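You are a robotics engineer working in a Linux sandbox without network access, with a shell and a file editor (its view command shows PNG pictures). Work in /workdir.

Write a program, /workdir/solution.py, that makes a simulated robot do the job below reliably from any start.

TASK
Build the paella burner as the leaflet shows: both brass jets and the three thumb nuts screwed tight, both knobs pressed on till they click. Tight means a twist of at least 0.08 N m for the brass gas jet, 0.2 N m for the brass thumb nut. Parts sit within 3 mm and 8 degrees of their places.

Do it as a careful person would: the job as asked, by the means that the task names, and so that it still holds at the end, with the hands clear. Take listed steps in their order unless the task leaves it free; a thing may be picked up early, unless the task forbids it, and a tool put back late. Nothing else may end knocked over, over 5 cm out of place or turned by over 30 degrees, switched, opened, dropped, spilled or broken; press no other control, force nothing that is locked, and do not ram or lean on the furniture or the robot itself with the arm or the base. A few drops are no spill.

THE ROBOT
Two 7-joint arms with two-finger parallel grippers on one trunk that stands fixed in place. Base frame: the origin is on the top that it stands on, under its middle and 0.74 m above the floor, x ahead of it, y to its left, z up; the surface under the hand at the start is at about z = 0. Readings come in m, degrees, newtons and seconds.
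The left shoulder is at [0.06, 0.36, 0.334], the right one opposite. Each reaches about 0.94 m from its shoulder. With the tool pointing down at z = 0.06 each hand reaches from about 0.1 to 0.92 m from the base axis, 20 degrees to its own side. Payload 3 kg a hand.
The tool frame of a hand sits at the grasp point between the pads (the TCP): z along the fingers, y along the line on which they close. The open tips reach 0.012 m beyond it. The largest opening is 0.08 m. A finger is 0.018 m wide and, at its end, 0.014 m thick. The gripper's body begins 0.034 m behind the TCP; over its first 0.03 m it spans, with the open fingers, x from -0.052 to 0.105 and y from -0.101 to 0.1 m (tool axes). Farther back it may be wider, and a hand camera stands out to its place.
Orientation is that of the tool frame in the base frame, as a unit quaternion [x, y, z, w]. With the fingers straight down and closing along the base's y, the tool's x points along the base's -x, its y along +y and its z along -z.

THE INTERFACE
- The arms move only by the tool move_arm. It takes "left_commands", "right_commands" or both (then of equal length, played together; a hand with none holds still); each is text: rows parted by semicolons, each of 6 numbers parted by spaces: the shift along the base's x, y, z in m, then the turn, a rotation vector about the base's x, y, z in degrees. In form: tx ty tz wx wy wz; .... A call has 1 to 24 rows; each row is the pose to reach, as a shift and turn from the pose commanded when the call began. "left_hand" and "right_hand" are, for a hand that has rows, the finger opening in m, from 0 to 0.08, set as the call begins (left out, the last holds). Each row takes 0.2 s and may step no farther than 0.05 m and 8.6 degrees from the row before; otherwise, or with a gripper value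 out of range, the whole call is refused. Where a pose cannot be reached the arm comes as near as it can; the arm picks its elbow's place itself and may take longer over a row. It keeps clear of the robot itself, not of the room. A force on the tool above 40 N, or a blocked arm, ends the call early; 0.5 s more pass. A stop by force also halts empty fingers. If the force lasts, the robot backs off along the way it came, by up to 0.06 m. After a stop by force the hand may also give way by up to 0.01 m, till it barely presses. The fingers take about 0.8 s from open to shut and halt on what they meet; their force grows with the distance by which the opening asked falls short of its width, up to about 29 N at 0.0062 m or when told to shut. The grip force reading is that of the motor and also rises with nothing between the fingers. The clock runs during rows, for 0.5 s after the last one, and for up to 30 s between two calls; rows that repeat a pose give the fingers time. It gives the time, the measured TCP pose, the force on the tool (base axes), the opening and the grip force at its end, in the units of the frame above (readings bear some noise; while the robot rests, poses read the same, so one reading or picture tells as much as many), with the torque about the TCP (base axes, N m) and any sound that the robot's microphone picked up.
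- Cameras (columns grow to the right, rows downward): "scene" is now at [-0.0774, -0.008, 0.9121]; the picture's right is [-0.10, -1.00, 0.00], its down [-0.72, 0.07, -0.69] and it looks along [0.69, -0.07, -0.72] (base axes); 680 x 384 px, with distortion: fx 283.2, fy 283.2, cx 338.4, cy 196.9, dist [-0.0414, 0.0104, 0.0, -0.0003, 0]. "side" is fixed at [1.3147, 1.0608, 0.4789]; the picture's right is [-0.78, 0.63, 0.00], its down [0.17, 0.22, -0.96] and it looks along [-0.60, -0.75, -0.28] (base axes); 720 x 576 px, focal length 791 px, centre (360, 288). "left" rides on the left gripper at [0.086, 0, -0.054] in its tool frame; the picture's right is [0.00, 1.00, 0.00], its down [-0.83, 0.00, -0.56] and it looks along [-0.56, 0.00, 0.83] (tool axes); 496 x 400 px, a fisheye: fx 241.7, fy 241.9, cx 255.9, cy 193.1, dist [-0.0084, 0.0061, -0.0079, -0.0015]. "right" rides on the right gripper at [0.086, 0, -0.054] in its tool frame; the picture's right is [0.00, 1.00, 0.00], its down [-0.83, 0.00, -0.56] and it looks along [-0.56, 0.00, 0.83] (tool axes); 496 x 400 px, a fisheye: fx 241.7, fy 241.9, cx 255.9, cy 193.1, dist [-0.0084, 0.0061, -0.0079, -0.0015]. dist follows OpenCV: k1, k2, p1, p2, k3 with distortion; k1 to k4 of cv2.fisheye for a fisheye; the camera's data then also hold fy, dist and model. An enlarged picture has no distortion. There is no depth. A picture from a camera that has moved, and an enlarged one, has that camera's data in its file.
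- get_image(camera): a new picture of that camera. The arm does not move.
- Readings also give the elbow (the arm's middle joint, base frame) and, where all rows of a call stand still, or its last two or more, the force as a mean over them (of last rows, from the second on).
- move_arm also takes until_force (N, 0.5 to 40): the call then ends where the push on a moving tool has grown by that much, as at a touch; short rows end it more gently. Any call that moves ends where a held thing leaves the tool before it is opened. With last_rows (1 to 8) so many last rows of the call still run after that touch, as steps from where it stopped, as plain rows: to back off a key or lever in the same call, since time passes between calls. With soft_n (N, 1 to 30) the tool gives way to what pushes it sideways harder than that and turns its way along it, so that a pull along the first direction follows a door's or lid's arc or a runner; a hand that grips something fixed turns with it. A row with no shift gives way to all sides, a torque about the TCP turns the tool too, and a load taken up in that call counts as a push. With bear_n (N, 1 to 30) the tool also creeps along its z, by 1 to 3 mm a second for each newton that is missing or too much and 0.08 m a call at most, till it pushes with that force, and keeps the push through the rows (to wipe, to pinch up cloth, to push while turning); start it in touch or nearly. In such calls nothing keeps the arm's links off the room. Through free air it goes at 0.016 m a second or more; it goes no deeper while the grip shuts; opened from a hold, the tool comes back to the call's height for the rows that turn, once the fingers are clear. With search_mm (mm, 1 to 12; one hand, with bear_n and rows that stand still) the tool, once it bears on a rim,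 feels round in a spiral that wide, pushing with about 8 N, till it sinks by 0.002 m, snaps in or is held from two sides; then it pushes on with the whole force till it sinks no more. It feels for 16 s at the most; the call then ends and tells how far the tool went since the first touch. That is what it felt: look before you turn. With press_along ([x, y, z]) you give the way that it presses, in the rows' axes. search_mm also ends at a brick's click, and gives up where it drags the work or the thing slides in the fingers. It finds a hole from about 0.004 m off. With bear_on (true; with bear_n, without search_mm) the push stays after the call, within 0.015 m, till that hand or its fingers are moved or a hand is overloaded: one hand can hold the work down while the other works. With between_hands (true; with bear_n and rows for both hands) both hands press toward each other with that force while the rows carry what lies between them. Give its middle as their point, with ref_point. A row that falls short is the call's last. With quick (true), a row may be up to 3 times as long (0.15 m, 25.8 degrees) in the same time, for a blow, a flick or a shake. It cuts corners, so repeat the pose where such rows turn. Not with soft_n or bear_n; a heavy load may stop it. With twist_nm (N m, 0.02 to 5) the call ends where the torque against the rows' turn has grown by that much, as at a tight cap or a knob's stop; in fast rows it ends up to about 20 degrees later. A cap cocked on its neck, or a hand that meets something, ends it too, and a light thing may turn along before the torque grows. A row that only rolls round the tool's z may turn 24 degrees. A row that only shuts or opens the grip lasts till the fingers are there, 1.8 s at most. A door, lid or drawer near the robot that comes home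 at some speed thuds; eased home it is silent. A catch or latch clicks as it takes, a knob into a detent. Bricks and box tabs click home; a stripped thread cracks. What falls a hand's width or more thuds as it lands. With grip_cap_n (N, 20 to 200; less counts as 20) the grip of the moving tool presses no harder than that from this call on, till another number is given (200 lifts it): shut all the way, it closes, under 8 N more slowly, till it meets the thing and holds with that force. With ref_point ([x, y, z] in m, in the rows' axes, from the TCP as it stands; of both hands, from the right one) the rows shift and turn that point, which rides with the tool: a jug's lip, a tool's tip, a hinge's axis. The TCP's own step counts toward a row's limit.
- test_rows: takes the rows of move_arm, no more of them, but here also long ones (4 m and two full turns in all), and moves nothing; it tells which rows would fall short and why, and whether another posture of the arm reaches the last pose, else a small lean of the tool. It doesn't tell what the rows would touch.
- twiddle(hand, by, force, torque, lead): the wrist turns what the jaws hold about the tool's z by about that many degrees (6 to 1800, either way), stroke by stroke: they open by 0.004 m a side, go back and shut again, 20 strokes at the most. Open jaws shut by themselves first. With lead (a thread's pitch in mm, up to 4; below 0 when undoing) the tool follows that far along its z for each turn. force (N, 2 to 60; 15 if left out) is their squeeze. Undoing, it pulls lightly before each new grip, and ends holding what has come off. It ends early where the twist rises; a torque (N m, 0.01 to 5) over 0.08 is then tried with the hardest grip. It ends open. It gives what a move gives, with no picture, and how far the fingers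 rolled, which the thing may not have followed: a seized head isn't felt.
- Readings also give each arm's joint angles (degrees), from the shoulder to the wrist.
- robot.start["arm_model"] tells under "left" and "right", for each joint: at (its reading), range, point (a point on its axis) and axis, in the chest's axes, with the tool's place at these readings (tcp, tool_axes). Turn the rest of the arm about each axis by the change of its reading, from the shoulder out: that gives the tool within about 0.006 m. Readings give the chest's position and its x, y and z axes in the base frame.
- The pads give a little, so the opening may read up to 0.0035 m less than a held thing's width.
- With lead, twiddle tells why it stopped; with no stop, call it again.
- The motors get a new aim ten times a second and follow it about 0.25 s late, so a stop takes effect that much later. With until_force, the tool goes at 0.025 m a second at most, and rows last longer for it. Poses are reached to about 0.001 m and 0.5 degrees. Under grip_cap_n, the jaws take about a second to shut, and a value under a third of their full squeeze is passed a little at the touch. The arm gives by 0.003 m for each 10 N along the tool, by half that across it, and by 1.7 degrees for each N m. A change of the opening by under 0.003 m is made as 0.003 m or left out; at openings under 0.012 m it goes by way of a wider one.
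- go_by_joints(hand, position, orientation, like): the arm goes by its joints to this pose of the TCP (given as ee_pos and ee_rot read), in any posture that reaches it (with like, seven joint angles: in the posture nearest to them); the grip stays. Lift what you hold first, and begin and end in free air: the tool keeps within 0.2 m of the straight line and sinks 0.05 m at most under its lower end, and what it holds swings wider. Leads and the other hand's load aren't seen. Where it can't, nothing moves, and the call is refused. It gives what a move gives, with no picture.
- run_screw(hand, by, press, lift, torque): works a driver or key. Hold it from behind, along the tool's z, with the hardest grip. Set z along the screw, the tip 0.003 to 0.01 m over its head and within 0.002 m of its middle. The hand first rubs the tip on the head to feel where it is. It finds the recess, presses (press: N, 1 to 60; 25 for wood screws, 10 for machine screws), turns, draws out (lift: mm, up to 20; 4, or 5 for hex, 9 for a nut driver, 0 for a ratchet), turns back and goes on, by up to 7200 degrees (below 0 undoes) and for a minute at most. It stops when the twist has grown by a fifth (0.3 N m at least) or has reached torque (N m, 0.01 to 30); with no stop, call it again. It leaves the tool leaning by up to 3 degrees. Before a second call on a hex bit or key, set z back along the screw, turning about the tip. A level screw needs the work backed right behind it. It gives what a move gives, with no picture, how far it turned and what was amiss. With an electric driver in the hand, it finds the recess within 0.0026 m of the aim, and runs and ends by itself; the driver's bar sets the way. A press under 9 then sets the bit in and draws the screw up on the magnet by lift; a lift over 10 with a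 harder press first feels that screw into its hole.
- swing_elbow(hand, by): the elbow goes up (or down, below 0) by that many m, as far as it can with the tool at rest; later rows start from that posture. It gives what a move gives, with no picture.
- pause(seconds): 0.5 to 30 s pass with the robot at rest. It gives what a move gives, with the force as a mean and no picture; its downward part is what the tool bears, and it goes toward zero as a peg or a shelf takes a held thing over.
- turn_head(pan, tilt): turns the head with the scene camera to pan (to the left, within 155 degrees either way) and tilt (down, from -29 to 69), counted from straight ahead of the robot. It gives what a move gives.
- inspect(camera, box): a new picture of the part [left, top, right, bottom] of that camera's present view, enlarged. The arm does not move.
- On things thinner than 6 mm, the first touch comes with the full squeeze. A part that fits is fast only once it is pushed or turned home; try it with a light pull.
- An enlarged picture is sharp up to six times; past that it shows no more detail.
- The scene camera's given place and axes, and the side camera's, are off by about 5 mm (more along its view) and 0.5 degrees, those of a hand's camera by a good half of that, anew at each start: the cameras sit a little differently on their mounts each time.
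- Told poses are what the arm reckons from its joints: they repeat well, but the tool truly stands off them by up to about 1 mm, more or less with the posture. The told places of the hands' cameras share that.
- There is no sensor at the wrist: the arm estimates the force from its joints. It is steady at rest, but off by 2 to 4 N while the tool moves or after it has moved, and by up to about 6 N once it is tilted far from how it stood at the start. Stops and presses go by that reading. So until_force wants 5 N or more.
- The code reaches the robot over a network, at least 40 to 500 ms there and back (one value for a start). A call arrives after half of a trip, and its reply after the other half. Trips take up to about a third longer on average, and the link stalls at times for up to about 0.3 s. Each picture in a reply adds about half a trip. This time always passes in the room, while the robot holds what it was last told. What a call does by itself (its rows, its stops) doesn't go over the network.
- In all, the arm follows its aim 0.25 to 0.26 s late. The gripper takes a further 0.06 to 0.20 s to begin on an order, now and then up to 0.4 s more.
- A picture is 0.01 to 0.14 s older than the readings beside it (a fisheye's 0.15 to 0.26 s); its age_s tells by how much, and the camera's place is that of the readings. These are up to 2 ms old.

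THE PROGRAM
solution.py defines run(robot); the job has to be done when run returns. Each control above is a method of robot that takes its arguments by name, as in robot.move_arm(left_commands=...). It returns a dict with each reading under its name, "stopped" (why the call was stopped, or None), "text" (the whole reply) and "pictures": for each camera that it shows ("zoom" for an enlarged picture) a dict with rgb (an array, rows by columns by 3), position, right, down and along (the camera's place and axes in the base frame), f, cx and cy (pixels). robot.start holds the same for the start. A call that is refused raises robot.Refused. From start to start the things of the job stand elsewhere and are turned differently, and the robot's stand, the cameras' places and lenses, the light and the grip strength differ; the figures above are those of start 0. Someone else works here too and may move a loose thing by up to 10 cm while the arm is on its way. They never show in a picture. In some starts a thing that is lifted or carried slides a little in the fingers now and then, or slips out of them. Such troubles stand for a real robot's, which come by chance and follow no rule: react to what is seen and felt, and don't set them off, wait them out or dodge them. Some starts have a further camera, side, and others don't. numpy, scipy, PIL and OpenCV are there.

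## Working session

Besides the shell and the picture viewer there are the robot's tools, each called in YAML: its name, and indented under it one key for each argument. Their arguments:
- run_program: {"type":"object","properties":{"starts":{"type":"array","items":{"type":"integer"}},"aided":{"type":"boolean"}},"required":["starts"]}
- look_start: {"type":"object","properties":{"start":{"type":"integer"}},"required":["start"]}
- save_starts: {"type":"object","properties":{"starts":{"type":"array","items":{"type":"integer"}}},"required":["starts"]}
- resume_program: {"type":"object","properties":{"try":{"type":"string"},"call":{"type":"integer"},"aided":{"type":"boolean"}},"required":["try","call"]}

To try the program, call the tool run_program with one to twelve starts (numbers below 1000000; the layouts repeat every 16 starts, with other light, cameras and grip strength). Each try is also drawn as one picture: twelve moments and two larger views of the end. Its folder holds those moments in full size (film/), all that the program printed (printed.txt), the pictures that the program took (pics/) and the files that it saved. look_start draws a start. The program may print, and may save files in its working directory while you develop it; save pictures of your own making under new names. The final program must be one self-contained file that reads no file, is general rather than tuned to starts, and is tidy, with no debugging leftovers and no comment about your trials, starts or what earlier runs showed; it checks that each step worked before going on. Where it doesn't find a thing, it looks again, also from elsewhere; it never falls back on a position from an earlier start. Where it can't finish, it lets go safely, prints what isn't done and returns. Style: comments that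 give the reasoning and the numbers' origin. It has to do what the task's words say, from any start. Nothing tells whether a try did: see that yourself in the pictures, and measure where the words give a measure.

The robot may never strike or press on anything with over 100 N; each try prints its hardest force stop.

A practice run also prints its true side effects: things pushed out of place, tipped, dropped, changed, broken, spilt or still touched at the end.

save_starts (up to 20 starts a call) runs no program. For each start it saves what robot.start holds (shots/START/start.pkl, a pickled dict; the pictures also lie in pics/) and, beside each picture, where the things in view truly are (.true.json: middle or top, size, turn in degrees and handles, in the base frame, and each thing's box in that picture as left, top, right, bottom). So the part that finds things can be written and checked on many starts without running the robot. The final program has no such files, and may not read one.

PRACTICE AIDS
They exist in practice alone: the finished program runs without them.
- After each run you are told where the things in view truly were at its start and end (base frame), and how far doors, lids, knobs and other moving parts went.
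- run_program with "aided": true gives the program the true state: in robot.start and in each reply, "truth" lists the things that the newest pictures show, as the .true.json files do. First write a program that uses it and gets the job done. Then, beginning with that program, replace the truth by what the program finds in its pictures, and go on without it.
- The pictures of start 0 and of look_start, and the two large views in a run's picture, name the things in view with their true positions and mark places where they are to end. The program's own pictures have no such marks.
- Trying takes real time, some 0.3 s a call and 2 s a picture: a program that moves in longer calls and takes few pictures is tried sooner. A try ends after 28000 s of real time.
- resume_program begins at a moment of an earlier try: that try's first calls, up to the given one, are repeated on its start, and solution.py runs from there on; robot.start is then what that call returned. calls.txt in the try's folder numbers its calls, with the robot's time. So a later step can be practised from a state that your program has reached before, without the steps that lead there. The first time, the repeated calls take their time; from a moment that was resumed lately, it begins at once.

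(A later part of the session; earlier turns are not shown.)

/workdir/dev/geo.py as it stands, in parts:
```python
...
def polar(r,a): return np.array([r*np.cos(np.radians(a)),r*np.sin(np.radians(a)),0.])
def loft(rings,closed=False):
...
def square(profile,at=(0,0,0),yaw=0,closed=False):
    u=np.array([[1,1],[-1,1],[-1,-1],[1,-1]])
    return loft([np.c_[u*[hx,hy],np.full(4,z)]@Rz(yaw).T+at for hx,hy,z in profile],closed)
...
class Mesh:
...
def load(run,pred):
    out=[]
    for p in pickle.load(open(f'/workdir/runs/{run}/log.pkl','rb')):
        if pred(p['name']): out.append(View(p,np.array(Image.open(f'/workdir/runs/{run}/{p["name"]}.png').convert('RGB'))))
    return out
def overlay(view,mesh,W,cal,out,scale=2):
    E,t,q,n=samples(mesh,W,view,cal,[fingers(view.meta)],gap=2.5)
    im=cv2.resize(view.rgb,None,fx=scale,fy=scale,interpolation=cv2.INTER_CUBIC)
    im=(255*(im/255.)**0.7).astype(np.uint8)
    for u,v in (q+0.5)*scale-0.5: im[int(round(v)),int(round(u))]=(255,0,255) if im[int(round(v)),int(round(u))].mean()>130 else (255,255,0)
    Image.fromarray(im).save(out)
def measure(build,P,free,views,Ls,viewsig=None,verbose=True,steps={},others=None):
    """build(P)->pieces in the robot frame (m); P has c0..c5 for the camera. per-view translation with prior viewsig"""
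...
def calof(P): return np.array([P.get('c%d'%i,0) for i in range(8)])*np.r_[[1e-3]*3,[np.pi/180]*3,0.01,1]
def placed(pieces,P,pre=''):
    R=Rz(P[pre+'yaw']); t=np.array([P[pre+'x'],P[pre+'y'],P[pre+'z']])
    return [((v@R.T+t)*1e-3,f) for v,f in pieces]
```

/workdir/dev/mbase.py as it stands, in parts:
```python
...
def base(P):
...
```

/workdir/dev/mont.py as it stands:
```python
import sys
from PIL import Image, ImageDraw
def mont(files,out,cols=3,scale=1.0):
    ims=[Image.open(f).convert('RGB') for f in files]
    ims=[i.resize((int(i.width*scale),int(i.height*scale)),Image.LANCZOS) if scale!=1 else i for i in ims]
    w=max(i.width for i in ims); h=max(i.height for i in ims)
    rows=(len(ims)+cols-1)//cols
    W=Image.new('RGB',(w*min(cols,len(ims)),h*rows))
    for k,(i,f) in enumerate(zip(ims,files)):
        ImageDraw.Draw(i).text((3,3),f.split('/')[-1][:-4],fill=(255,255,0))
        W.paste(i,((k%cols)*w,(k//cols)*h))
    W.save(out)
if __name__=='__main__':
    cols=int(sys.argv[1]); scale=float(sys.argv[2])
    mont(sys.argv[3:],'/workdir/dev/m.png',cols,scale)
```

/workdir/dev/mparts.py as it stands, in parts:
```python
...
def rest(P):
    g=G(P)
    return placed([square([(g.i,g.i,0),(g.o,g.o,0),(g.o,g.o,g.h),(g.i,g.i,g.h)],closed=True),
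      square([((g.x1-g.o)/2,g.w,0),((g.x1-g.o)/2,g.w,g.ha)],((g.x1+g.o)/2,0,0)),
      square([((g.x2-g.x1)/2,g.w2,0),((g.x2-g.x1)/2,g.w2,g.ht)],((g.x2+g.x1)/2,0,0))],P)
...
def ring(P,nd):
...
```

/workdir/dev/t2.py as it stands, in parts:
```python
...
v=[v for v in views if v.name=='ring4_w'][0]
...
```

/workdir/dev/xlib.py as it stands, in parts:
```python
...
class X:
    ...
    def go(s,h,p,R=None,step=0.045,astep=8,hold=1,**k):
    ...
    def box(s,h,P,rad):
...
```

View /workdir/dev/m.png

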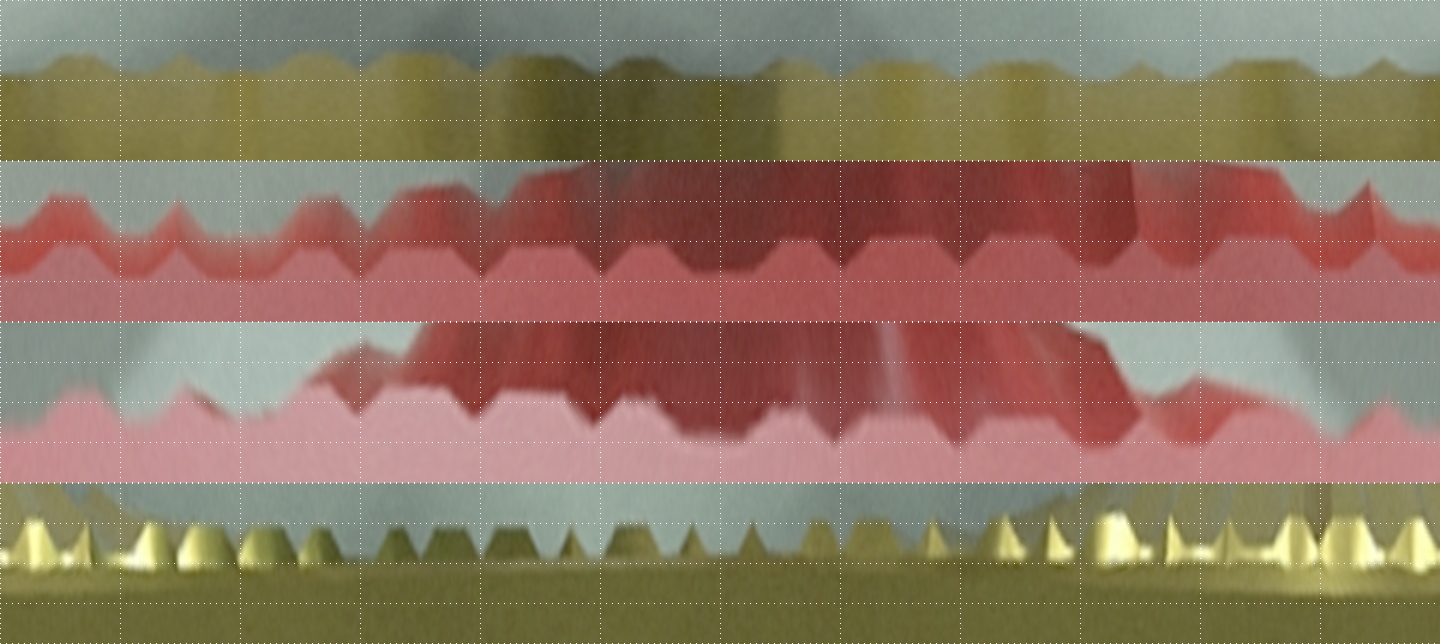

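```bash
cd /workdir/dev; cat > t8.py <<'E'
from mbase import *
P=pickle.load(open('Pb3.pkl','rb'))
views=load('006_start1',lambda n:n[0]=='b' and n[-1] in 'w6')
def rbox(hx,hy,z0,z1,b,at):
    rings=[]
    a=np.radians(np.linspace(0,90,5))
    for d,z in [(0,z0)]+[(b*(1-np.cos(t))*0.98,z1-b+b*np.sin(t)) for t in a]:
        pts=[]
        for q,(sx,sy) in enumerate([(1,1),(-1,1),(-1,-1),(1,-1)]):
            for t in a+q*np.pi/2: pts.append([sx*(hx-b)+(b-d)*np.cos(t)+at,sy*(hy-b)+(b-d)*np.sin(t),z])
        rings.append(pts)
    return loft(rings)
def b2(P):
    g=type('o',(),P); ps=base(P); del ps[-3]
    return ps+placed([rbox(g.bx,g.by,g.bz0,g.bz,g.bb,g.ba),square([(20,g.ny,-2),(20,g.ny,g.nz)],(140,0,0))],P)
P.update(bx=24,by=65,bb=2.5,bz0=-2,ny=52,nz=6,bz=32.4)
P=measure(b2,P,dict(x=.5,y=.5,yaw=.2,ny=10),views,[16,12,8,6],viewsig=.2,verbose=False)
P=measure(b2,P,dict(x=.5,y=.5,yaw=.2,bx=2,by=2,bb=2,bz=2,ba=2,ny=5,nz=1),views,[6,5,4,3,3,2],viewsig=.2,verbose=False)
m=Mesh(b2(P)); vs={v.name:v for v in views}
for i,k in enumerate(('b0_6','b5_6','b4_6','b2_6')): overlay(vs[k],m,m.V+vs[k].dv*1e-3,calof(P),f'o{i}.png',scale=1)
E
python3 t8.py; python3 mont.py 4 0.8 o0.png o1.png o2.png o3.png; cat t2.py | tail -15
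```

```text
x=499.097(0.06) y=-74.708(0.07) yaw=-0.091(0.02) ny=56.948(0.21)
x=498.895(0.07) y=-74.692(0.07) yaw=-0.112(0.02) bx=24.508(0.17) by=64.762(0.13) bb=3.629(0.37) bz=34.134(0.15) ba=175.180(0.16) ny=56.552(0.25) nz=6.027(0.46)
P=dict(x=657.8,y=-420,z=4.8,yaw=0,r=7.3,h1=14,rt=3,h=20,**C)
P=measure(jet,P,dict(x=2,y=2,z=1),views,[30,20,12,8],viewsig=.2,verbose=False)
P=measure(jet,P,{k:2 for k in 'x y z r h1 rt h'.split()},views,[12,8,6,4,4],viewsig=.2,verbose=False); ov(jet,P,views[::2],0)
views=load('006_start1',lambda n:n in('jet0','jet1','jet3','col2','ring0_w','ring4_w','ring1_w','ring3_w'))
P=dict(x=627.8,y=-409,z=4.8,yaw=0,r=16.5,ri=12.3,b=.7,c=1.3,h=37,**C)
P=measure(collar,P,dict(x=2,y=2,z=1),views,[30,20,12,8],viewsig=.2,verbose=False)
P=measure(collar,P,{k:2 for k in 'x y z r ri b c h'.split()},views,[12,8,6,4,4],viewsig=.2,verbose=False); ov(collar,P,views[1:3],2)
views=load('006_start1',lambda n:n.startswith('ring'))
v=[v for v in views if v.name=='ring4_w'][0]
g=cv2.cvtColor(v.rgb,cv2.COLOR_RGB2GRAY).astype(float); d=cv2.GaussianBlur(g,(0,0),1.2)-cv2.GaussianBlur(g,(0,0),3)
pk=np.argwhere((d==cv2.dilate(d,np.ones((7,7))))&(d>8)&(cv2.GaussianBlur(g,(0,0),4)<80))[:,::-1]
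p,R=v.cam(calof(C)); ray=np.c_[(pk+.5-v.c)/v.f,np.ones(len(pk))]@R.T; X=p+ray*((0.0348-p[2])/ray[:,2:])
for c,rr in (((.5035,-.3845),.040),((.5035,-.3845),.088)):
    q=(X[:,:2]-c); r=np.hypot(*q.T); k=abs(r-rr)<.008; q=X[k,:2]
    s=np.linalg.lstsq(np.c_[2*q,np.ones(len(q))],(q**2).sum(1),rcond=None)[0]; print(k.sum(),s[:2],np.sqrt(s[2]+s[:2]@s[:2]),np.sort(np.degrees(np.arctan2(*(q-s[:2]).T[::-1]))).round(1))
```

View /workdir/dev/m.png

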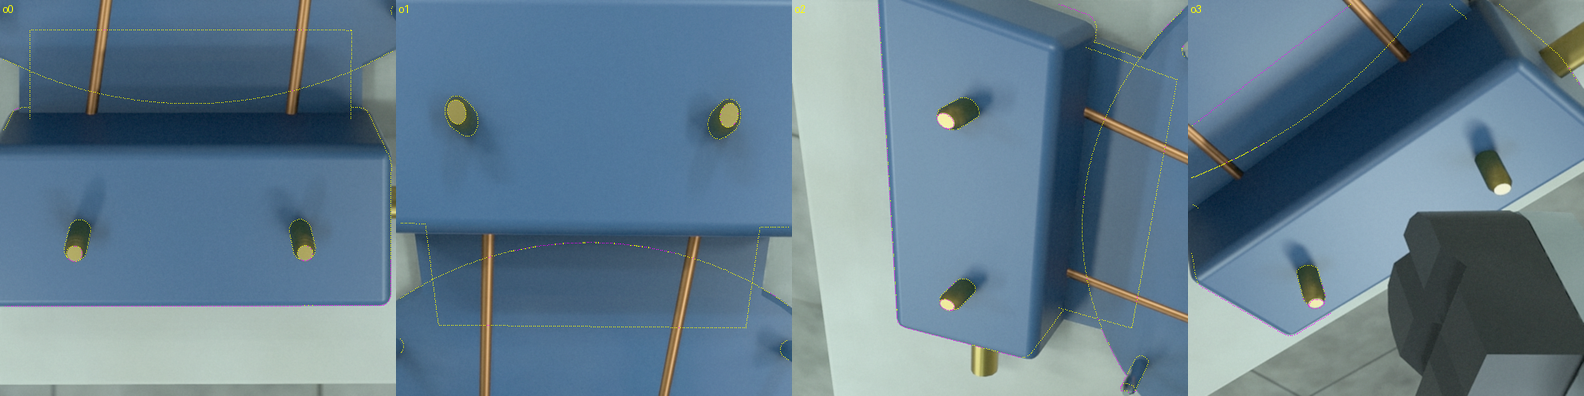

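```bash
cd /workdir/dev; python3 - <<'E'
s=open('t8.py').read()
s=s.replace("""return ps+placed([rbox(g.bx,g.by,g.bz0,g.bz,g.bb,g.ba),square([(20,g.ny,-2),(20,g.ny,g.nz)],(140,0,0))],P)""",
"""a0=np.degrees(np.arcsin(g.ny/g.R)); o=np.array([polar(g.R,a) for a in np.linspace(a0,360-a0,80)]+[[160,-g.ny,0],[160,g.ny,0]])
    return ps[1:]+placed([rbox(g.bx,g.by,g.bz0,g.bz,g.bb,g.ba),loft([o+[0,0,-2],o+[0,0,g.nz]])],P)""")
s=s.replace("P.update(bx=24,by=65,bb=2.5,bz0=-2,ny=52,nz=6,bz=32.4)","P.update(bx=26,ba=174,by=65,bb=3,bz0=-2,ny=60,nz=6,bz=33)").replace("nz=1)","nz=1,R=1)")
open('t8.py','w').write(s)
E
python3 t8.py; python3 mont.py 4 0.8 o0.png o1.png o2.png o3.png; python3 t3.py 2>&1 | tail -12
```

```text
x=498.991(0.06) y=-74.710(0.07) yaw=-0.093(0.02) ny=60.410(0.10)
x=498.896(0.07) y=-74.679(0.07) yaw=-0.110(0.02) bx=25.952(0.10) by=64.749(0.13) bb=3.921(0.33) bz=34.215(0.15) ba=173.816(0.09) ny=60.445(0.14) nz=5.794(0.25) R=145.877(0.10)
x=503.524(0.08) y=-385.190(0.08) z=5.816(0.13) yaw=-30.148(0.13) R=39.901(0.03) r=8.806(0.02) zc=19.824(0.09)
x=503.505(0.06) y=-385.141(0.06) z=5.584(0.20) yaw=-30.153(0.09) R=39.928(0.03) r=8.855(0.02) zc=20.006(0.19) sr=11.711(0.15) hb0=12.028(0.22) br=14.970(0.05) hb1=23.989(0.19) bb=-0.002(0.05) pr=4.377(0.13) hp0=10.436(0.30) fr=8.262(0.20)
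(np.float64(126.50382896242036), 28, np.float64(0.0))
x=503.484(0.06) y=-385.083(0.06) z=5.540(0.23) yaw=-30.120(0.10) R=39.921(0.03) r=8.845(0.02) zc=20.044(0.22) sr=11.703(0.18) hb0=12.112(0.25) br=15.005(0.06) hb1=24.036(0.23) bb=0.007(0.06) pr=4.322(0.16) hp0=10.843(0.33) fr=8.734(0.20) dr=1.116(0.04) dz=30.433(0.22) dR=39.677(0.05) da=0.059(0.12)
x=503.389(0.07) y=-385.190(0.08) z=5.830(0.17) yaw=29.982(0.10) R=87.851(0.04) r=8.757(0.02) zc=19.780(0.15)
x=503.450(0.05) y=-385.153(0.05) z=5.243(0.12) yaw=29.892(0.03) R=87.911(0.02) r=8.852(0.01) zc=20.265(0.10) sr=11.563(0.09) hb0=12.142(0.14) br=14.933(0.03) hb1=24.180(0.11) bb=-0.006(0.04) pr=4.713(0.08) hp0=10.998(0.15) fr=8.388(0.12)
(np.float64(122.14965111567447), 61, np.float64(0.0))
x=503.455(0.05) y=-385.153(0.05) z=5.199(0.12) yaw=29.913(0.03) R=87.903(0.03) r=8.841(0.01) zc=20.316(0.11) sr=11.571(0.11) hb0=12.206(0.16) br=14.941(0.04) hb1=24.201(0.12) bb=0.001(0.04) pr=4.719(0.09) hp0=11.183(0.16) fr=8.607(0.12) dr=1.108(0.01) dz=29.387(0.11) dR=87.944(0.03) da=0.001(0.03)
```

View /workdir/dev/m.png

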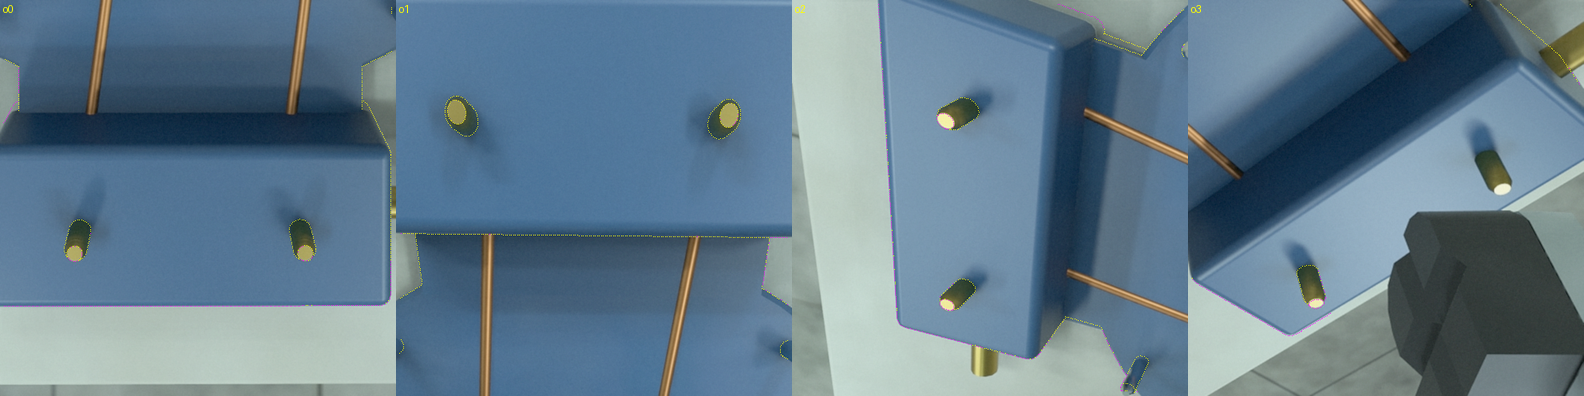

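```bash
mkdir -p /workdir/src; cd /workdir/src; cat > a_shapes.py <<'E'
"""Builds the paella burner in the leaflet's order, guided by the two hand cameras.

Every thing has a mesh whose edges are fitted to enlarged pictures. Just before a part goes in,
it and the base are measured in the same pictures, so the errors of arm and camera cancel. It is
then lowered by touch, and looked at again once the hand has let go.

Lengths are in mm and angles in degrees; only Arm talks to the robot, in metres. A pose is a 4 x 4
matrix. A hand's frame has its origin at the TCP, z up the fingers, y along the line on which they
close and x pointing away from the camera.
"""
import functools
from dataclasses import dataclass

import cv2
import numpy as np
from numpy.linalg import inv, norm
from scipy.spatial import cKDTree
from scipy.spatial.transform import Rotation


# ---------------------------------------------------------------------------------------- poses

def turn(vector):
    return Rotation.from_rotvec(vector, degrees=True).as_matrix()


def rotvec(matrix):
    return Rotation.from_matrix(matrix[:3, :3]).as_rotvec(degrees=True)


def frame(at=(0, 0, 0), yaw=0, lean=(0, 0, 0)):
    """The pose that is turned by yaw about the vertical, then leant by a rotation vector."""
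    pose = np.eye(4)
    pose[:3, :3] = turn(lean) @ turn((0, 0, yaw))
    pose[:3, 3] = at
    return pose


def lean_of(pose):
    axis = np.cross((0, 0, 1), pose[:3, 2])
    size = norm(axis)
    return axis / size * np.degrees(np.arctan2(size, pose[2, 2])) if size > 1e-9 else np.zeros(3)


def yaw_of(pose):
    upright = turn(-lean_of(pose)) @ pose[:3, :3]
    return np.degrees(np.arctan2(upright[1, 0], upright[0, 0]))


def raised(pose, height):
    return frame((0, 0, height)) @ pose


def apply(pose, points):
    return points @ pose[:3, :3].T + pose[:3, 3]


def polar(radius, angle, z=0):
    return np.array([radius * np.cos(np.radians(angle)), radius * np.sin(np.radians(angle)), z])


def wrap(angle):
    return (angle + 180) % 360 - 180


# --------------------------------------------------------------------------------------- meshes

def loft(loops, closed=False):
    """The solid (corners, triangles) skinned over loops of equal length; closed makes a ring."""
    loops = np.asarray(loops, float)
    m, n = loops.shape[:2]
    i, j = np.mgrid[:m if closed else m - 1, :n].reshape(2, -1)
    a, b = i * n + j, i * n + (j + 1) % n
    c, d = (b + n) % (m * n), (a + n) % (m * n)
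    corners, faces = loops.reshape(-1, 3), np.r_[np.c_[a, b, c], np.c_[a, c, d]]
    if not closed:
        k, last, hub = np.arange(n), (m - 1) * n, np.full(n, m * n)
        corners = np.r_[corners, loops[[0, -1]].mean(1)]
        faces = np.r_[faces, np.c_[hub, (k + 1) % n, k],
                      np.c_[hub + 1, last + k, last + (k + 1) % n]]
    outward = np.linalg.det(corners[faces]).sum() > 0
    return corners, faces if outward else faces[:, ::-1]


def lathe(profile, at=(0, 0, 0), sides=28, closed=False):
    """A solid of revolution from (radius, z) pairs."""
    angles = np.arange(sides) * 360 / sides
    return loft([[polar(r, a, z) + at for a in angles] for r, z in profile], closed)


def oblong(half_x, half_y, z, at=(0, 0, 0), yaw=0):
    loop = [(half_x, half_y, z), (-half_x, half_y, z), (-half_x, -half_y, z), (half_x, -half_y, z)]
    return apply(frame(at, yaw), np.array(loop))


def block(half_x, half_y, bottom, top, at=(0, 0, 0), yaw=0):
    return loft([oblong(half_x, half_y, z, at, yaw) for z in (bottom, top)])


class Shape:
    """A triangle mesh. slack is the share by which its apparent width may be off."""

    def __init__(self, solids, slack=0.001):
        starts = np.cumsum([0] + [len(corners) for corners, _ in solids])
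        self.corners = np.concatenate([corners for corners, _ in solids])
        self.faces = np.concatenate([faces + start for (_, faces), start in zip(solids, starts)])
        self.slack = slack
        low, high = self.corners.min(0), self.corners.max(0)
        self.middle = (low + high) / 2
        self.radius = norm(self.corners - self.middle, axis=1).max()
        triangles = self.corners[self.faces]
        self.centres = triangles.mean(1)
        self.areas = np.cross(triangles[:, 1] - triangles[:, 0], triangles[:, 2] - triangles[:, 0])
        # The solids are closed, so sorting lists every edge twice in a row, once for each face.
        pairs = np.sort(self.faces[:, [0, 1, 1, 2, 2, 0]].reshape(-1, 2), axis=1)
        order = np.lexsort(pairs.T)
        self.edges, self.sides = pairs[order][::2], (order // 3).reshape(-1, 2)
        normals = self.areas / norm(self.areas, axis=1, keepdims=True)
        # Facets that meet at under 28 degrees stand for a smooth surface and show no line.
        self.sharp = normals[self.sides].prod(1).sum(1) < np.cos(np.radians(28))

    @functools.cached_property
    def cloud(self):
        """Points about 3 mm apart along all edges, for keeping clear of the shape."""
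        points = np.concatenate([np.linspace(a, b, int(norm(b - a) / 2) + 2)
                                 for a, b in self.corners[self.edges]])
        points = points[np.argsort(-points[:, 2])]
        return points[np.unique(np.round(points / 3), axis=0, return_index=True)[1]]

    def facing(self, eye):
        return ((eye - self.centres) * self.areas).sum(1)


# -------------------------------------------------------------------------------------- the kit
# The kit's sizes were measured in enlarged pictures, to about 0.2 mm. The base's frame lies on
# the table under the middle of the disc, with x toward the valve box.

STUDS = ((40, -30), (88, 30))           # radius and bearing, of the small and the large ring
POSTS = (300, 60, 180)                  # bearings, at radius 122
GUARDS = (0, 120, 240)                  # bearings, at radius 135, with pins 33 degrees each way
SPINDLES = ((174, -35), (174, 35))


def base_shape():
    rim = [polar(145.9, a) for a in np.linspace(24.5, 335.5, 80)]
    rim = np.array(rim + [(160, -60.5, 0), (160, 60.5, 0)])
    solids = [loft([rim, rim + (0, 0, 8)])]
    # The valve box is 52 x 130 x 36.4, with its edges rounded by 4.
    arc = np.linspace(0, 90, 5)
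    hubs = oblong(22, 60.8, 0, (173.9, 0, 0))
    levels = [(4, 0)] + [(0.1 + 3.9 * np.cos(a), 32.4 + 4 * np.sin(a)) for a in np.radians(arc)]
    solids.append(loft([[hub + polar(r, 90 * k + a, z) for k, hub in enumerate(hubs) for a in arc]
                        for r, z in levels]))
    for spot in SPINDLES:
        solids.append(lathe([(3.45, 36.4), (3.45, 46.2), (2.35, 48.4)], (*spot, 0), 20))
    for radius, bearing in STUDS:
        at = polar(radius, bearing)
        solids.append(lathe([(11.5, 8), (11.5, 16.15), (10.65, 17)], at))
        solids.append(lathe([(2.9, 17), (2.9, 24.9), (2, 26)], at, 20))
        socket = [(9.85, 8), (9.85, 46.5), (9.35, 47), (6.95, 47), (5.7, 45.8), (5.7, 33)]
        solids += [lathe(socket, polar(radius, bearing + a)) for a in (120, 240)]
    for bearing in POSTS:
        at = polar(122, bearing)
        solids.append(lathe([(10.9, 8), (10.9, 64), (9.9, 65)], at))
        solids.append(block(5.5, 5.5, 65, 76.4, at, bearing))
        solids.append(lathe([(3, 76.4), (3, 87.4), (2, 89)], at, 20))
    for bearing in GUARDS:
        pin = [(3, 8), (3, 27.3), (1.4, 30)]
        solids += [lathe(pin, polar(135, bearing + a), 20) for a in (-33, 33)]
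    return Shape(solids, slack=0.0003)


def ring_shapes(radius, ports):
    """The whole ring, its bare tube, and the feet that tell its yaw. x points to the spigot."""
    section = [(radius + x, 21 + z) for x, z, _ in (polar(8.9, a) for a in range(0, 360, 18))]
    tube = [lathe(section, sides=72, closed=True)]
    feet = [lathe([(11.65, 0), (11.65, 13)], (radius, 0, 0)),
            lathe([(15, 13), (15, 25)], (radius, 0, 0))]
    for bearing in (120, 240):
        feet.append(lathe([(4.8, 0), (4.8, 12)], polar(radius, bearing), 16))
        feet.append(lathe([(8.6, 12), (8.6, 16)], polar(radius, bearing), 16))
    dots = [lathe([(1.15, 29.8), (1.15, 30)], polar(radius, 360 * k / ports), 8)
            for k in range(ports)]
    return Shape(tube + feet + dots), Shape(tube), Shape(feet)


def rest_shape():
    """The origin lies under the square hole, and x points to the tall block."""
    head = loft([oblong(h, h, z) for h, z in ((6.4, 0), (11.75, 0), (11.75, 11.6), (6.4, 11.6))],
                closed=True)
    sections = ((11.75, 11.75, 11.4), (37.6, 37.6, 11.4), (40, 39.9, 35.4), (65.6, 69.6, 35.4))
    arm = loft([[(foot, -5.8, 0), (foot, 5.8, 0), (top, 5.8, z), (top, -5.8, z)]
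                for foot, top, z in sections])
    return Shape([head, arm], slack=0.003)


def guard_shape():
    """The origin lies under the middle of the plate, and x points to its convex side."""
    hub = np.array((-135, 0, 0))
    section = ((133.45, 0), (136.55, 0), (136.55, 70), (133.45, 70))
    plate = loft([[polar(r, a, z) + hub for r, z in section] for a in np.linspace(-30.6, 30.6, 25)])
    tube = [(3.65, 0), (7.15, 0), (7.15, 29.2), (3.65, 29.2)]
    return Shape([plate] + [lathe(tube, polar(135, a) + hub, closed=True) for a in (-33, 33)])


# Jet, nut and knob have flutes 6 % deep: they get their mean radius, and slack for the rest.
JET_SHAPE = Shape([lathe([(7.3, 0), (7.35, 13.8), (2.95, 20), (0.9, 20), (0.9, 19)])], slack=0.02)
NUT_SHAPE = Shape([lathe([(8, 0), (8, 3.5), (11.6, 3.5), (12.6, 4.7), (12.6, 13.8), (11.5, 15),
                          (4.15, 15), (3.33, 14.2), (3.33, 8)], sides=36)], slack=0.003)
KNOB_SHAPE = Shape([lathe([(15.9, 0), (14.9, 19), (12.7, 21)], sides=36)], slack=0.008)
COLLAR_SHAPE = Shape([lathe([(12.5, 0), (16, 0), (16.5, 0.5), (16.5, 36.5), (16, 37), (13.5, 37),
                             (12.5, 36)], sides=36, closed=True)], slack=0.002)
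BASE_SHAPE = base_shape()


@dataclass(eq=False)
class Kind:
    name: str
    shape: Shape
    colour: str
    seats: list             # where such parts end, in the base's frame
    entry: float            # height over the seat at which the part is clear of the base
    width: float            # between the pads
    grasps: list            # the hand's poses in the part's frame
    symmetry: int = 360     # a turn by this much about its axis changes nothing
    twist: float = 0        # N m to which it is screwed down
    clicks: bool = False
    rough: Shape = None     # what to search for, and ...
    key: Shape = None       # ... what then tells the yaw

    @property
    def round(self):
        return self.symmetry < 360


def all_round(height):
    return [frame((0, 0, height), yaw) for yaw in range(0, 360, 10)]


def both_ways(at, yaw):
    return [frame(at, yaw), frame(at, yaw + 180)]


def ring_kind(name, stud, ports):
    radius, bearing = stud
    shape, tube, feet = ring_shapes(radius, ports)
    # The boss over the spigot has the only upright walls, which keep the ring from drooping.
    return Kind(name, shape, 'dark', [frame((0, 0, 35), bearing)], 12, 30,
                both_ways((radius, 0, 24), 90), rough=tube, key=feet)


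# In the leaflet's order. The twists are the task's, with a margin for the wrist's rough estimate.
KINDS = (
    Kind('jet', JET_SHAPE, 'brass', [frame(polar(r, a, 17)) for r, a in STUDS], 9, 14.5,
         all_round(16), symmetry=10, twist=0.12),
    Kind('air collar', COLLAR_SHAPE, 'steel', [frame(polar(r, a, 8)) for r, a in STUDS], 29, 33,
         all_round(34), symmetry=90),
    ring_kind('small ring', STUDS[0], 28),
    ring_kind('large ring', STUDS[1], 61),
    Kind('pan rest', rest_shape(), 'dark', [frame(polar(122, a, 65), a + 180) for a in POSTS], 24,
         12, both_ways((50, 0, 29), 0)),
    Kind('thumb nut', NUT_SHAPE, 'brass', [frame(polar(122, a, 77)) for a in POSTS], 12, 25.5,
         all_round(15), symmetry=10, twist=0.25),
    Kind('wind guard', guard_shape(), 'steel', [frame(polar(135, a, 8), a) for a in GUARDS], 22, 3,
         [grasp for a in (0, -5, 5) for grasp in both_ways(polar(135, a, 64) - (135, 0, 0), a + 90)]),
    Kind('knob', KNOB_SHAPE, 'red', [frame((*spot, 37)) for spot in SPINDLES], 12, 30.5,
         all_round(18), symmetry=30, clicks=True),
)
E
cat > b_vision.py <<'E'


# --------------------------------------------------------------------------------------- seeing

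def gripper_shape(opening):
    """What the fingers and the palm hide from the hand's own camera."""
    fingers = [loft([oblong(9.5, 8, -10, (0, side * (opening / 2 + 7.5), 0)),
                     oblong(10, 9, 9, (0, side * (opening / 2 + 8.5), 0)),
                     oblong(13, 15, 37, (0, side * (opening / 2 + 14.5), 0))]) for side in (-1, 1)]
    return Shape(fingers + [block(27, 105, 35, 100)])


class View:
    """An enlarged picture from a hand's camera, with the hand's pose at that moment."""

    def __init__(self, picture, hand, mount, opening):
        self.rgb, self.hand, self.mount = picture['rgb'], hand, mount
        self.f = picture['f']
        self.centre = np.array([picture['cx'], picture['cy']]) - 0.5
        self.size = np.array(self.rgb.shape[1::-1])
        self.gripper = (gripper_shape(opening), hand)
        # The square root evens out the grain, and lifts edges that lie in the shade.
        self.levels = [cv2.GaussianBlur(16 * np.sqrt(self.rgb.astype(np.float32) + 4), (0, 0), 0.8)]
        for _ in range(4):
            self.levels.append(cv2.pyrDown(self.levels[-1]))
        self.floors = [max(1.5, 2.5 * np.median(norm(np.diff(level, axis=1), axis=2)) / 3 ** 0.5)
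                       for level in self.levels]
        self.nearness = functools.cache(self.nearness)

    @property
    def camera(self):
        return self.hand @ self.mount

    def project(self, points):
        """Pixels and depths."""
        camera = self.camera
        local = (points - camera[:3, 3]) @ camera[:3, :3]
        return local[..., :2] / np.maximum(local[..., 2:], 1) * self.f + self.centre, local[..., 2]

    def shows(self, points, margin=4):
        pixels, depths = self.project(points)
        return ((pixels > margin) & (pixels < self.size - 1 - margin)).all(-1) & (depths > 20)

    def scale(self, point):
        """Pixels per mm at that point."""
        return self.f / max(self.project(point)[1], 20)

    def hidden(self, points, bodies):
        """Which points lie more than a mm behind one of these (shape, pose)."""
        pixels, depths = self.project(points)
        result = np.zeros(len(points), bool)
        for shape, pose in bodies if len(points) else ():
            corners, ranges = self.project(apply(pose, shape.corners))
            faces = shape.faces[shape.facing(apply(inv(pose), self.camera[:3, 3])) > 0]
            low, high, near = corners[faces].min(1), corners[faces].max(1), ranges[faces].min(1)
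            keep = ((near > 5) & (near < depths.max()) & (high > pixels.min(0)).all(1)
                    & (low < pixels.max(0)).all(1))
            faces, low, high = faces[keep], low[keep], high[keep]
            u, v = pixels[:, :1], pixels[:, 1:]
            i, j = np.nonzero((u >= low[:, 0]) & (u <= high[:, 0])
                              & (v >= low[:, 1]) & (v <= high[:, 1]))
            arms = corners[faces[j]] - pixels[i, None]
            a, b = arms[:, [1, 2, 0]], arms[:, [2, 0, 1]]
            shares = a[..., 0] * b[..., 1] - a[..., 1] * b[..., 0]
            shares /= shares.sum(1, keepdims=True) + 1e-12
            covered = (shares / ranges[faces[j]]).sum(1) * (depths[i] - 1.2) > 1
            result[i[(shares >= 0).all(1) & covered]] = True
        return result

    def outline(self, shape, pose, others=(), spacing=4.0):
        """Points on the shape's visible contours and creases, and their normals in the picture."""
        corners = apply(pose, shape.corners)
        pixels, depths = self.project(corners)
        first, second = (shape.facing(apply(inv(pose), self.camera[:3, 3])) > 0)[shape.sides].T
        edges = shape.edges[(first != second) | (shape.sharp & first & second)]
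        ends = pixels[edges]
        edges = edges[(depths[edges] > 20).all(1) & (ends.max(1) > 0).all(1)
                      & (ends.min(1) < self.size).all(1)]
        runs = pixels[edges[:, 1]] - pixels[edges[:, 0]]
        lengths = norm(runs, axis=1)
        marks = np.r_[0, np.cumsum(lengths)]
        along = np.arange(spacing / 2, marks[-1], spacing)
        k = np.searchsorted(marks, along) - 1
        share = ((along - marks[k]) / lengths[k])[:, None]
        points = corners[edges[k, 0]] * (1 - share) + corners[edges[k, 1]] * share
        normals = runs[k, ::-1] * (-1, 1) / lengths[k, None]
        keep = self.shows(points)
        keep[keep] = ~self.hidden(points[keep], [(shape, pose), self.gripper, *others])
        return points[keep], normals[keep]

    def edges_near(self, pixels, normals, reach):
        """Offset along each normal to the likeliest edge within reach pixels, and its strength."""
        level = int(np.clip(np.ceil(np.log2(reach / 7)), 0, 4))
        pixels, reach = pixels / 2 ** level, reach / 2 ** level
        steps = np.arange(-reach - 1.5, reach + 1.51, 0.5)
        profile = 0
        for aside in (-1.5, 0, 1.5):
            line = pixels + aside * normals[:, ::-1] * (-1, 1)
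            where = (line[:, None] + steps[:, None] * normals[:, None]).astype(np.float32)
            profile = profile + cv2.remap(self.levels[level], where, None, cv2.INTER_CUBIC,
                                          borderMode=cv2.BORDER_REPLICATE) / 3
        slope = norm(profile[:, 2:] - profile[:, :-2], axis=2) / 3 ** 0.5
        before, here, after, steps = slope[:, :-2], slope[:, 1:-1], slope[:, 2:], steps[2:-2]
        peaks = (here >= before) & (here > after) & (here > self.floors[level])
        merit = peaks * np.sqrt(here) * np.exp(-0.5 * (steps / (0.6 * reach)) ** 2)
        best = np.arange(len(pixels)), merit.argmax(1)
        a, b, c = before[best], here[best], after[best]
        offsets = steps[best[1]] + 0.25 * (a - c) / np.minimum(a - 2 * b + c, -1e-6)
        return offsets * 2 ** level, b * peaks[best]

    def nearness(self, level):
        """For eight directions, how near each pixel is to an edge that faces that way."""
        image = self.levels[level]
        dx, dy = (cv2.Sobel(image, cv2.CV_32F, *order) for order in ((1, 0), (0, 1)))
        floor = 8 * self.floors[level]                      # Sobel's kernel sums to 8
        edges = cv2.Canny(dx.astype(np.int16), dy.astype(np.int16), floor, 1.6 * floor,
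                          L2gradient=True) > 0
        facing = np.degrees(np.arctan2((2 * dx * dy).sum(2), (dx * dx - dy * dy).sum(2)))
        gaps = [cv2.distanceTransform(np.uint8(~(edges & (abs(wrap(facing - 45 * k)) < 45))),
                                      cv2.DIST_L2, 3) for k in range(8)]
        return np.exp(-0.5 * (np.minimum(gaps, 20) / 1.8) ** 2)

    @functools.cached_property
    def colours(self):
        """Masks of the kit's colours, with the light table taken for grey."""
        image = cv2.GaussianBlur(self.rgb.astype(np.float32), (0, 0), 1) + 6
        light = image.sum(2) >= np.percentile(image.sum(2), 60)
        r, g, b = np.moveaxis(image / np.median(image[light], axis=0), 2, 0)
        red, blue = r > 1.35 * g, b > 1.45 * r
        brass = ~red & (np.minimum(r, g) > 1.25 * b)
        steel = ~(red | blue | brass)
        return {'red': red, 'blue': blue, 'brass': brass, 'steel': steel,
                'dark': ~(red | brass) & (g < 0.62)}

    def surface(self, shape, pose, count):
        """Points spread evenly over what the camera sees of the shape."""
        seen = np.maximum(shape.facing(apply(inv(pose), self.camera[:3, 3])), 0)
        faces = np.searchsorted(np.cumsum(seen), (np.arange(count) + 0.5) / count * seen.sum())
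        return apply(pose, shape.centres[faces])

    def read(self, image, points, *layer, level=0):
        """The values of an image at these points; 0 outside it."""
        pixels = self.project(points)[0]
        inside = ((pixels >= 0) & (pixels <= self.size - 1)).all(-1)
        limit = np.array(image.shape[:-3:-1]) - 1
        u, v = np.moveaxis(np.clip(pixels / 2 ** level + 0.5, 0, limit).astype(int), -1, 0)
        return image[(*layer, v, u)] * inside

    def colour_share(self, shape, pose, colour, others=()):
        points = self.surface(shape, pose, 60)
        points = points[self.shows(points) & ~self.hidden(points, [self.gripper, *others])]
        return self.read(self.colours[colour], points).mean() if len(points) else 0.0

    def match(self, shape, pose, shifts, step, others=(), colour=None):
        """For each shift of the pose, the share of its outline that lies near fitting edges."""
        scale = self.scale(apply(pose, shape.middle))
        level = int(np.clip(np.round(np.log2(step * scale / 3)), 0, 4))
        points, normals = self.outline(shape, pose, others, max(3, shape.radius * scale / 20))
        scores = np.zeros(len(shifts))
        if len(points) < 8:
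            return scores
        ways = np.round(np.degrees(np.arctan2(normals[:, 1], normals[:, 0])) / 22.5).astype(int) % 8
        alive = np.arange(len(shifts))
        if colour:
            surface = self.surface(shape, pose, 6) + shifts[:, None]
            alive = alive[self.read(self.colours[colour], surface).mean(1) >= 0.5]
        # A few points weed out nine shifts in ten, and the rest are scored in full.
        for count in (20, 160):
            some = np.unique(np.linspace(0, len(points) - 1, count).astype(int))
            alive = alive[np.argsort(-scores[alive])[:None if count == 20 else len(shifts) // 10 + 50]]
            scores[:] = 0
            scores[alive] = self.read(self.nearness(level), points[some] + shifts[alive, None],
                                      ways[some], level=level).mean(1)
        return scores


def levers(gradients, points, axes):
    """How residuals change with shifts along these axes and turns about them."""
    spin = np.radians(np.cross(points - axes[:3, 3], gradients))
    return np.c_[gradients @ axes[:3, :3], spin @ axes[:3, :3]]


def nudged(pose, change, axes):
    """The pose after a shift along these axes and a turn about them."""
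    return axes @ frame(change[:3], 0, change[3:6]) @ inv(axes) @ pose


def fit(shape, pose, views, spread, reaches, others=(), axes=None, mount_spread=(1e-6,) * 6):
    """Pulls the shape's outline onto the edges in the views.

    spread tells how far the pose may be off: three shifts and three turns along axes, which are
    upright at the shape's origin if not given. Edges are sought within each of reaches (mm) in
    turn. With mount_spread, the camera's mount is corrected as well, in place. Returns the pose
    and the share of the outline that then lies on an edge, or None for it if too little shows.
    """
    axes = frame(pose[:3, 3]) if axes is None else axes
    stiffness = 1 / np.r_[spread, mount_spread, shape.slack] ** 2
    total = np.zeros(13)
    quality = None
    for reach in reaches:
        rows, offsets, weights, widths, tolerances = [], [], [], [], []
        for view in views:
            scale = view.scale(apply(pose, shape.middle))
            points, normals = view.outline(shape, pose, others, 3 if shape.radius < 30 else 5)
            if len(points) < 10:
                continue
            pixels, depths = view.project(points)
            scale = view.f / np.median(depths)
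            width = max(reach * scale, 2.5)
            offset, strength = view.edges_near(pixels, normals, width)
            slant = (normals * (pixels - view.centre)).sum(1)
            gradients = np.c_[normals * view.f, -slant] / depths[:, None] @ view.camera[:3, :3].T
            swell = (apply(inv(pose), points) * (1, 1, 0)) @ pose[:3, :3].T
            rows.append(np.c_[levers(gradients, points, axes), -levers(gradients, points, view.camera),
                              (gradients * swell).sum(1)])
            offsets.append(offset)
            # Neighbouring points err alike, so each counts as good to 2 pixels or 0.4 mm only.
            weights.append(strength / (strength + 4) / max(2, 0.4 * scale) ** 2)
            widths.append(np.full(len(points), 0.3 * width))
            tolerances.append(np.full(len(points), max(1, 0.3 * scale)))
        if not rows:
            return pose, None
        rows, offsets, weights, widths, tolerances = map(
            np.concatenate, (rows, offsets, weights, widths, tolerances))
        change = np.zeros(13)
        for softness in (3, 2, 1.5, 1, 1, 1):
            trust = weights / (1 + ((offsets - rows @ change) / (softness * widths)) ** 2) ** 2
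            change = np.linalg.solve(rows.T @ (rows * trust[:, None]) + np.diag(stiffness),
                                     rows.T @ (trust * offsets) - stiffness * total)
        total[:12] += change[:12]
        pose = nudged(pose, change, axes)
        if max(mount_spread) > 1e-6:
            views[0].mount[:] = views[0].mount @ frame(change[6:9], 0, change[9:12])
        quality = ((weights > 0) & (abs(offsets - rows @ change) < tolerances)).mean()
    return pose, quality
E
cat > /workdir/dev/t9.py <<'E'
import sys,pickle,time
exec(open('/workdir/src/a_shapes.py').read()+open('/workdir/src/b_vision.py').read())
from PIL import Image
a=np.radians(34.24); M0=np.eye(4); M0[:3,:3]=np.array([[0,1,0],[np.cos(a),0,np.sin(a)],[np.sin(a),0,-np.cos(a)]]).T; M0[:3,3]=(-86.1,0,54.8)
def loadv(run,pred,mount):
    out={}
    for p in pickle.load(open(f'/workdir/runs/{run}/log.pkl','rb')):
        if pred(p['name']):
            p['rgb']=np.array(Image.open(f'/workdir/runs/{run}/{p["name"]}.png').convert('RGB')); h=p['cam']
            H=frame(np.array(p[h+'_pos'])*1e3); H[:3,:3]=Rotation.from_matrix(np.c_[p['right'],p['down'],p['along']]).as_matrix()@M0[:3,:3].T
            out[p['name']]=View(p,H,mount,p[h+'_w']*1e3)
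    return out
def show(T): return np.round(T[:3,3],2),round(yaw_of(T),2),np.round(lean_of(T)[:2],2)
if __name__=='__main__':
    t=time.time(); [k.shape.cloud for k in KINDS]; BASE_SHAPE.cloud; print('clouds',time.time()-t,len(BASE_SHAPE.cloud),len(BASE_SHAPE.faces))
    m=M0.copy(); V=loadv('006_start1',lambda n:n[0]=='b' and n[-1]=='w',m)
    t=time.time()
    T,q=fit(BASE_SHAPE,frame((497,-73,0),1),[V[f'b{i}_w'] for i in (1,3,4,5)],(5,5,.01,.01,.01,3),(8,5,3,2,1.5,1),mount_spread=(3,3,3,.5,.5,.5))
    d=inv(M0)@m; print(show(T),q,d[:3,3].round(2),rotvec(d).round(3),time.time()-t)
    v=V['b1_w']; g=np.mgrid[-100:100:5,-100:100:5,0:1].reshape(3,-1).T.astype(float); t=time.time()
    r=[]
    for yaw in range(0,360,5):
        s=v.match(BASE_SHAPE,frame((520,-40,0),yaw),g,5,colour='blue'); r.append((round(float(s.max()),2),yaw,g[s.argmax()]))
    print(sorted(r,key=lambda a:-a[0])[:8],time.time()-t)
E
cd /workdir/dev; python3 t9.py
```

```text
clouds 0.33145618438720703 13364 4360
(array([498.88, -74.72,  -0.  ]), np.float64(-0.16), array([ 0., -0.])) 0.7894259818731117 [0.39 0.18 1.62] [ 0.091  0.4   -0.177] 0.39211559295654297
[(0.74, 0, array([-20., -35.,   0.])), (0.64, 240, array([-20., -35.,   0.])), (0.61, 120, array([-20., -35.,   0.])), (0.48, 5, array([-20., -35.,   0.])), (0.48, 355, array([-20., -35.,   0.])), (0.46, 115, array([-20., -35.,   0.])), (0.43, 245, array([-20., -35.,   0.])), (0.4, 10, array([-20., -35.,   0.]))] 0.9029121398925781
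```

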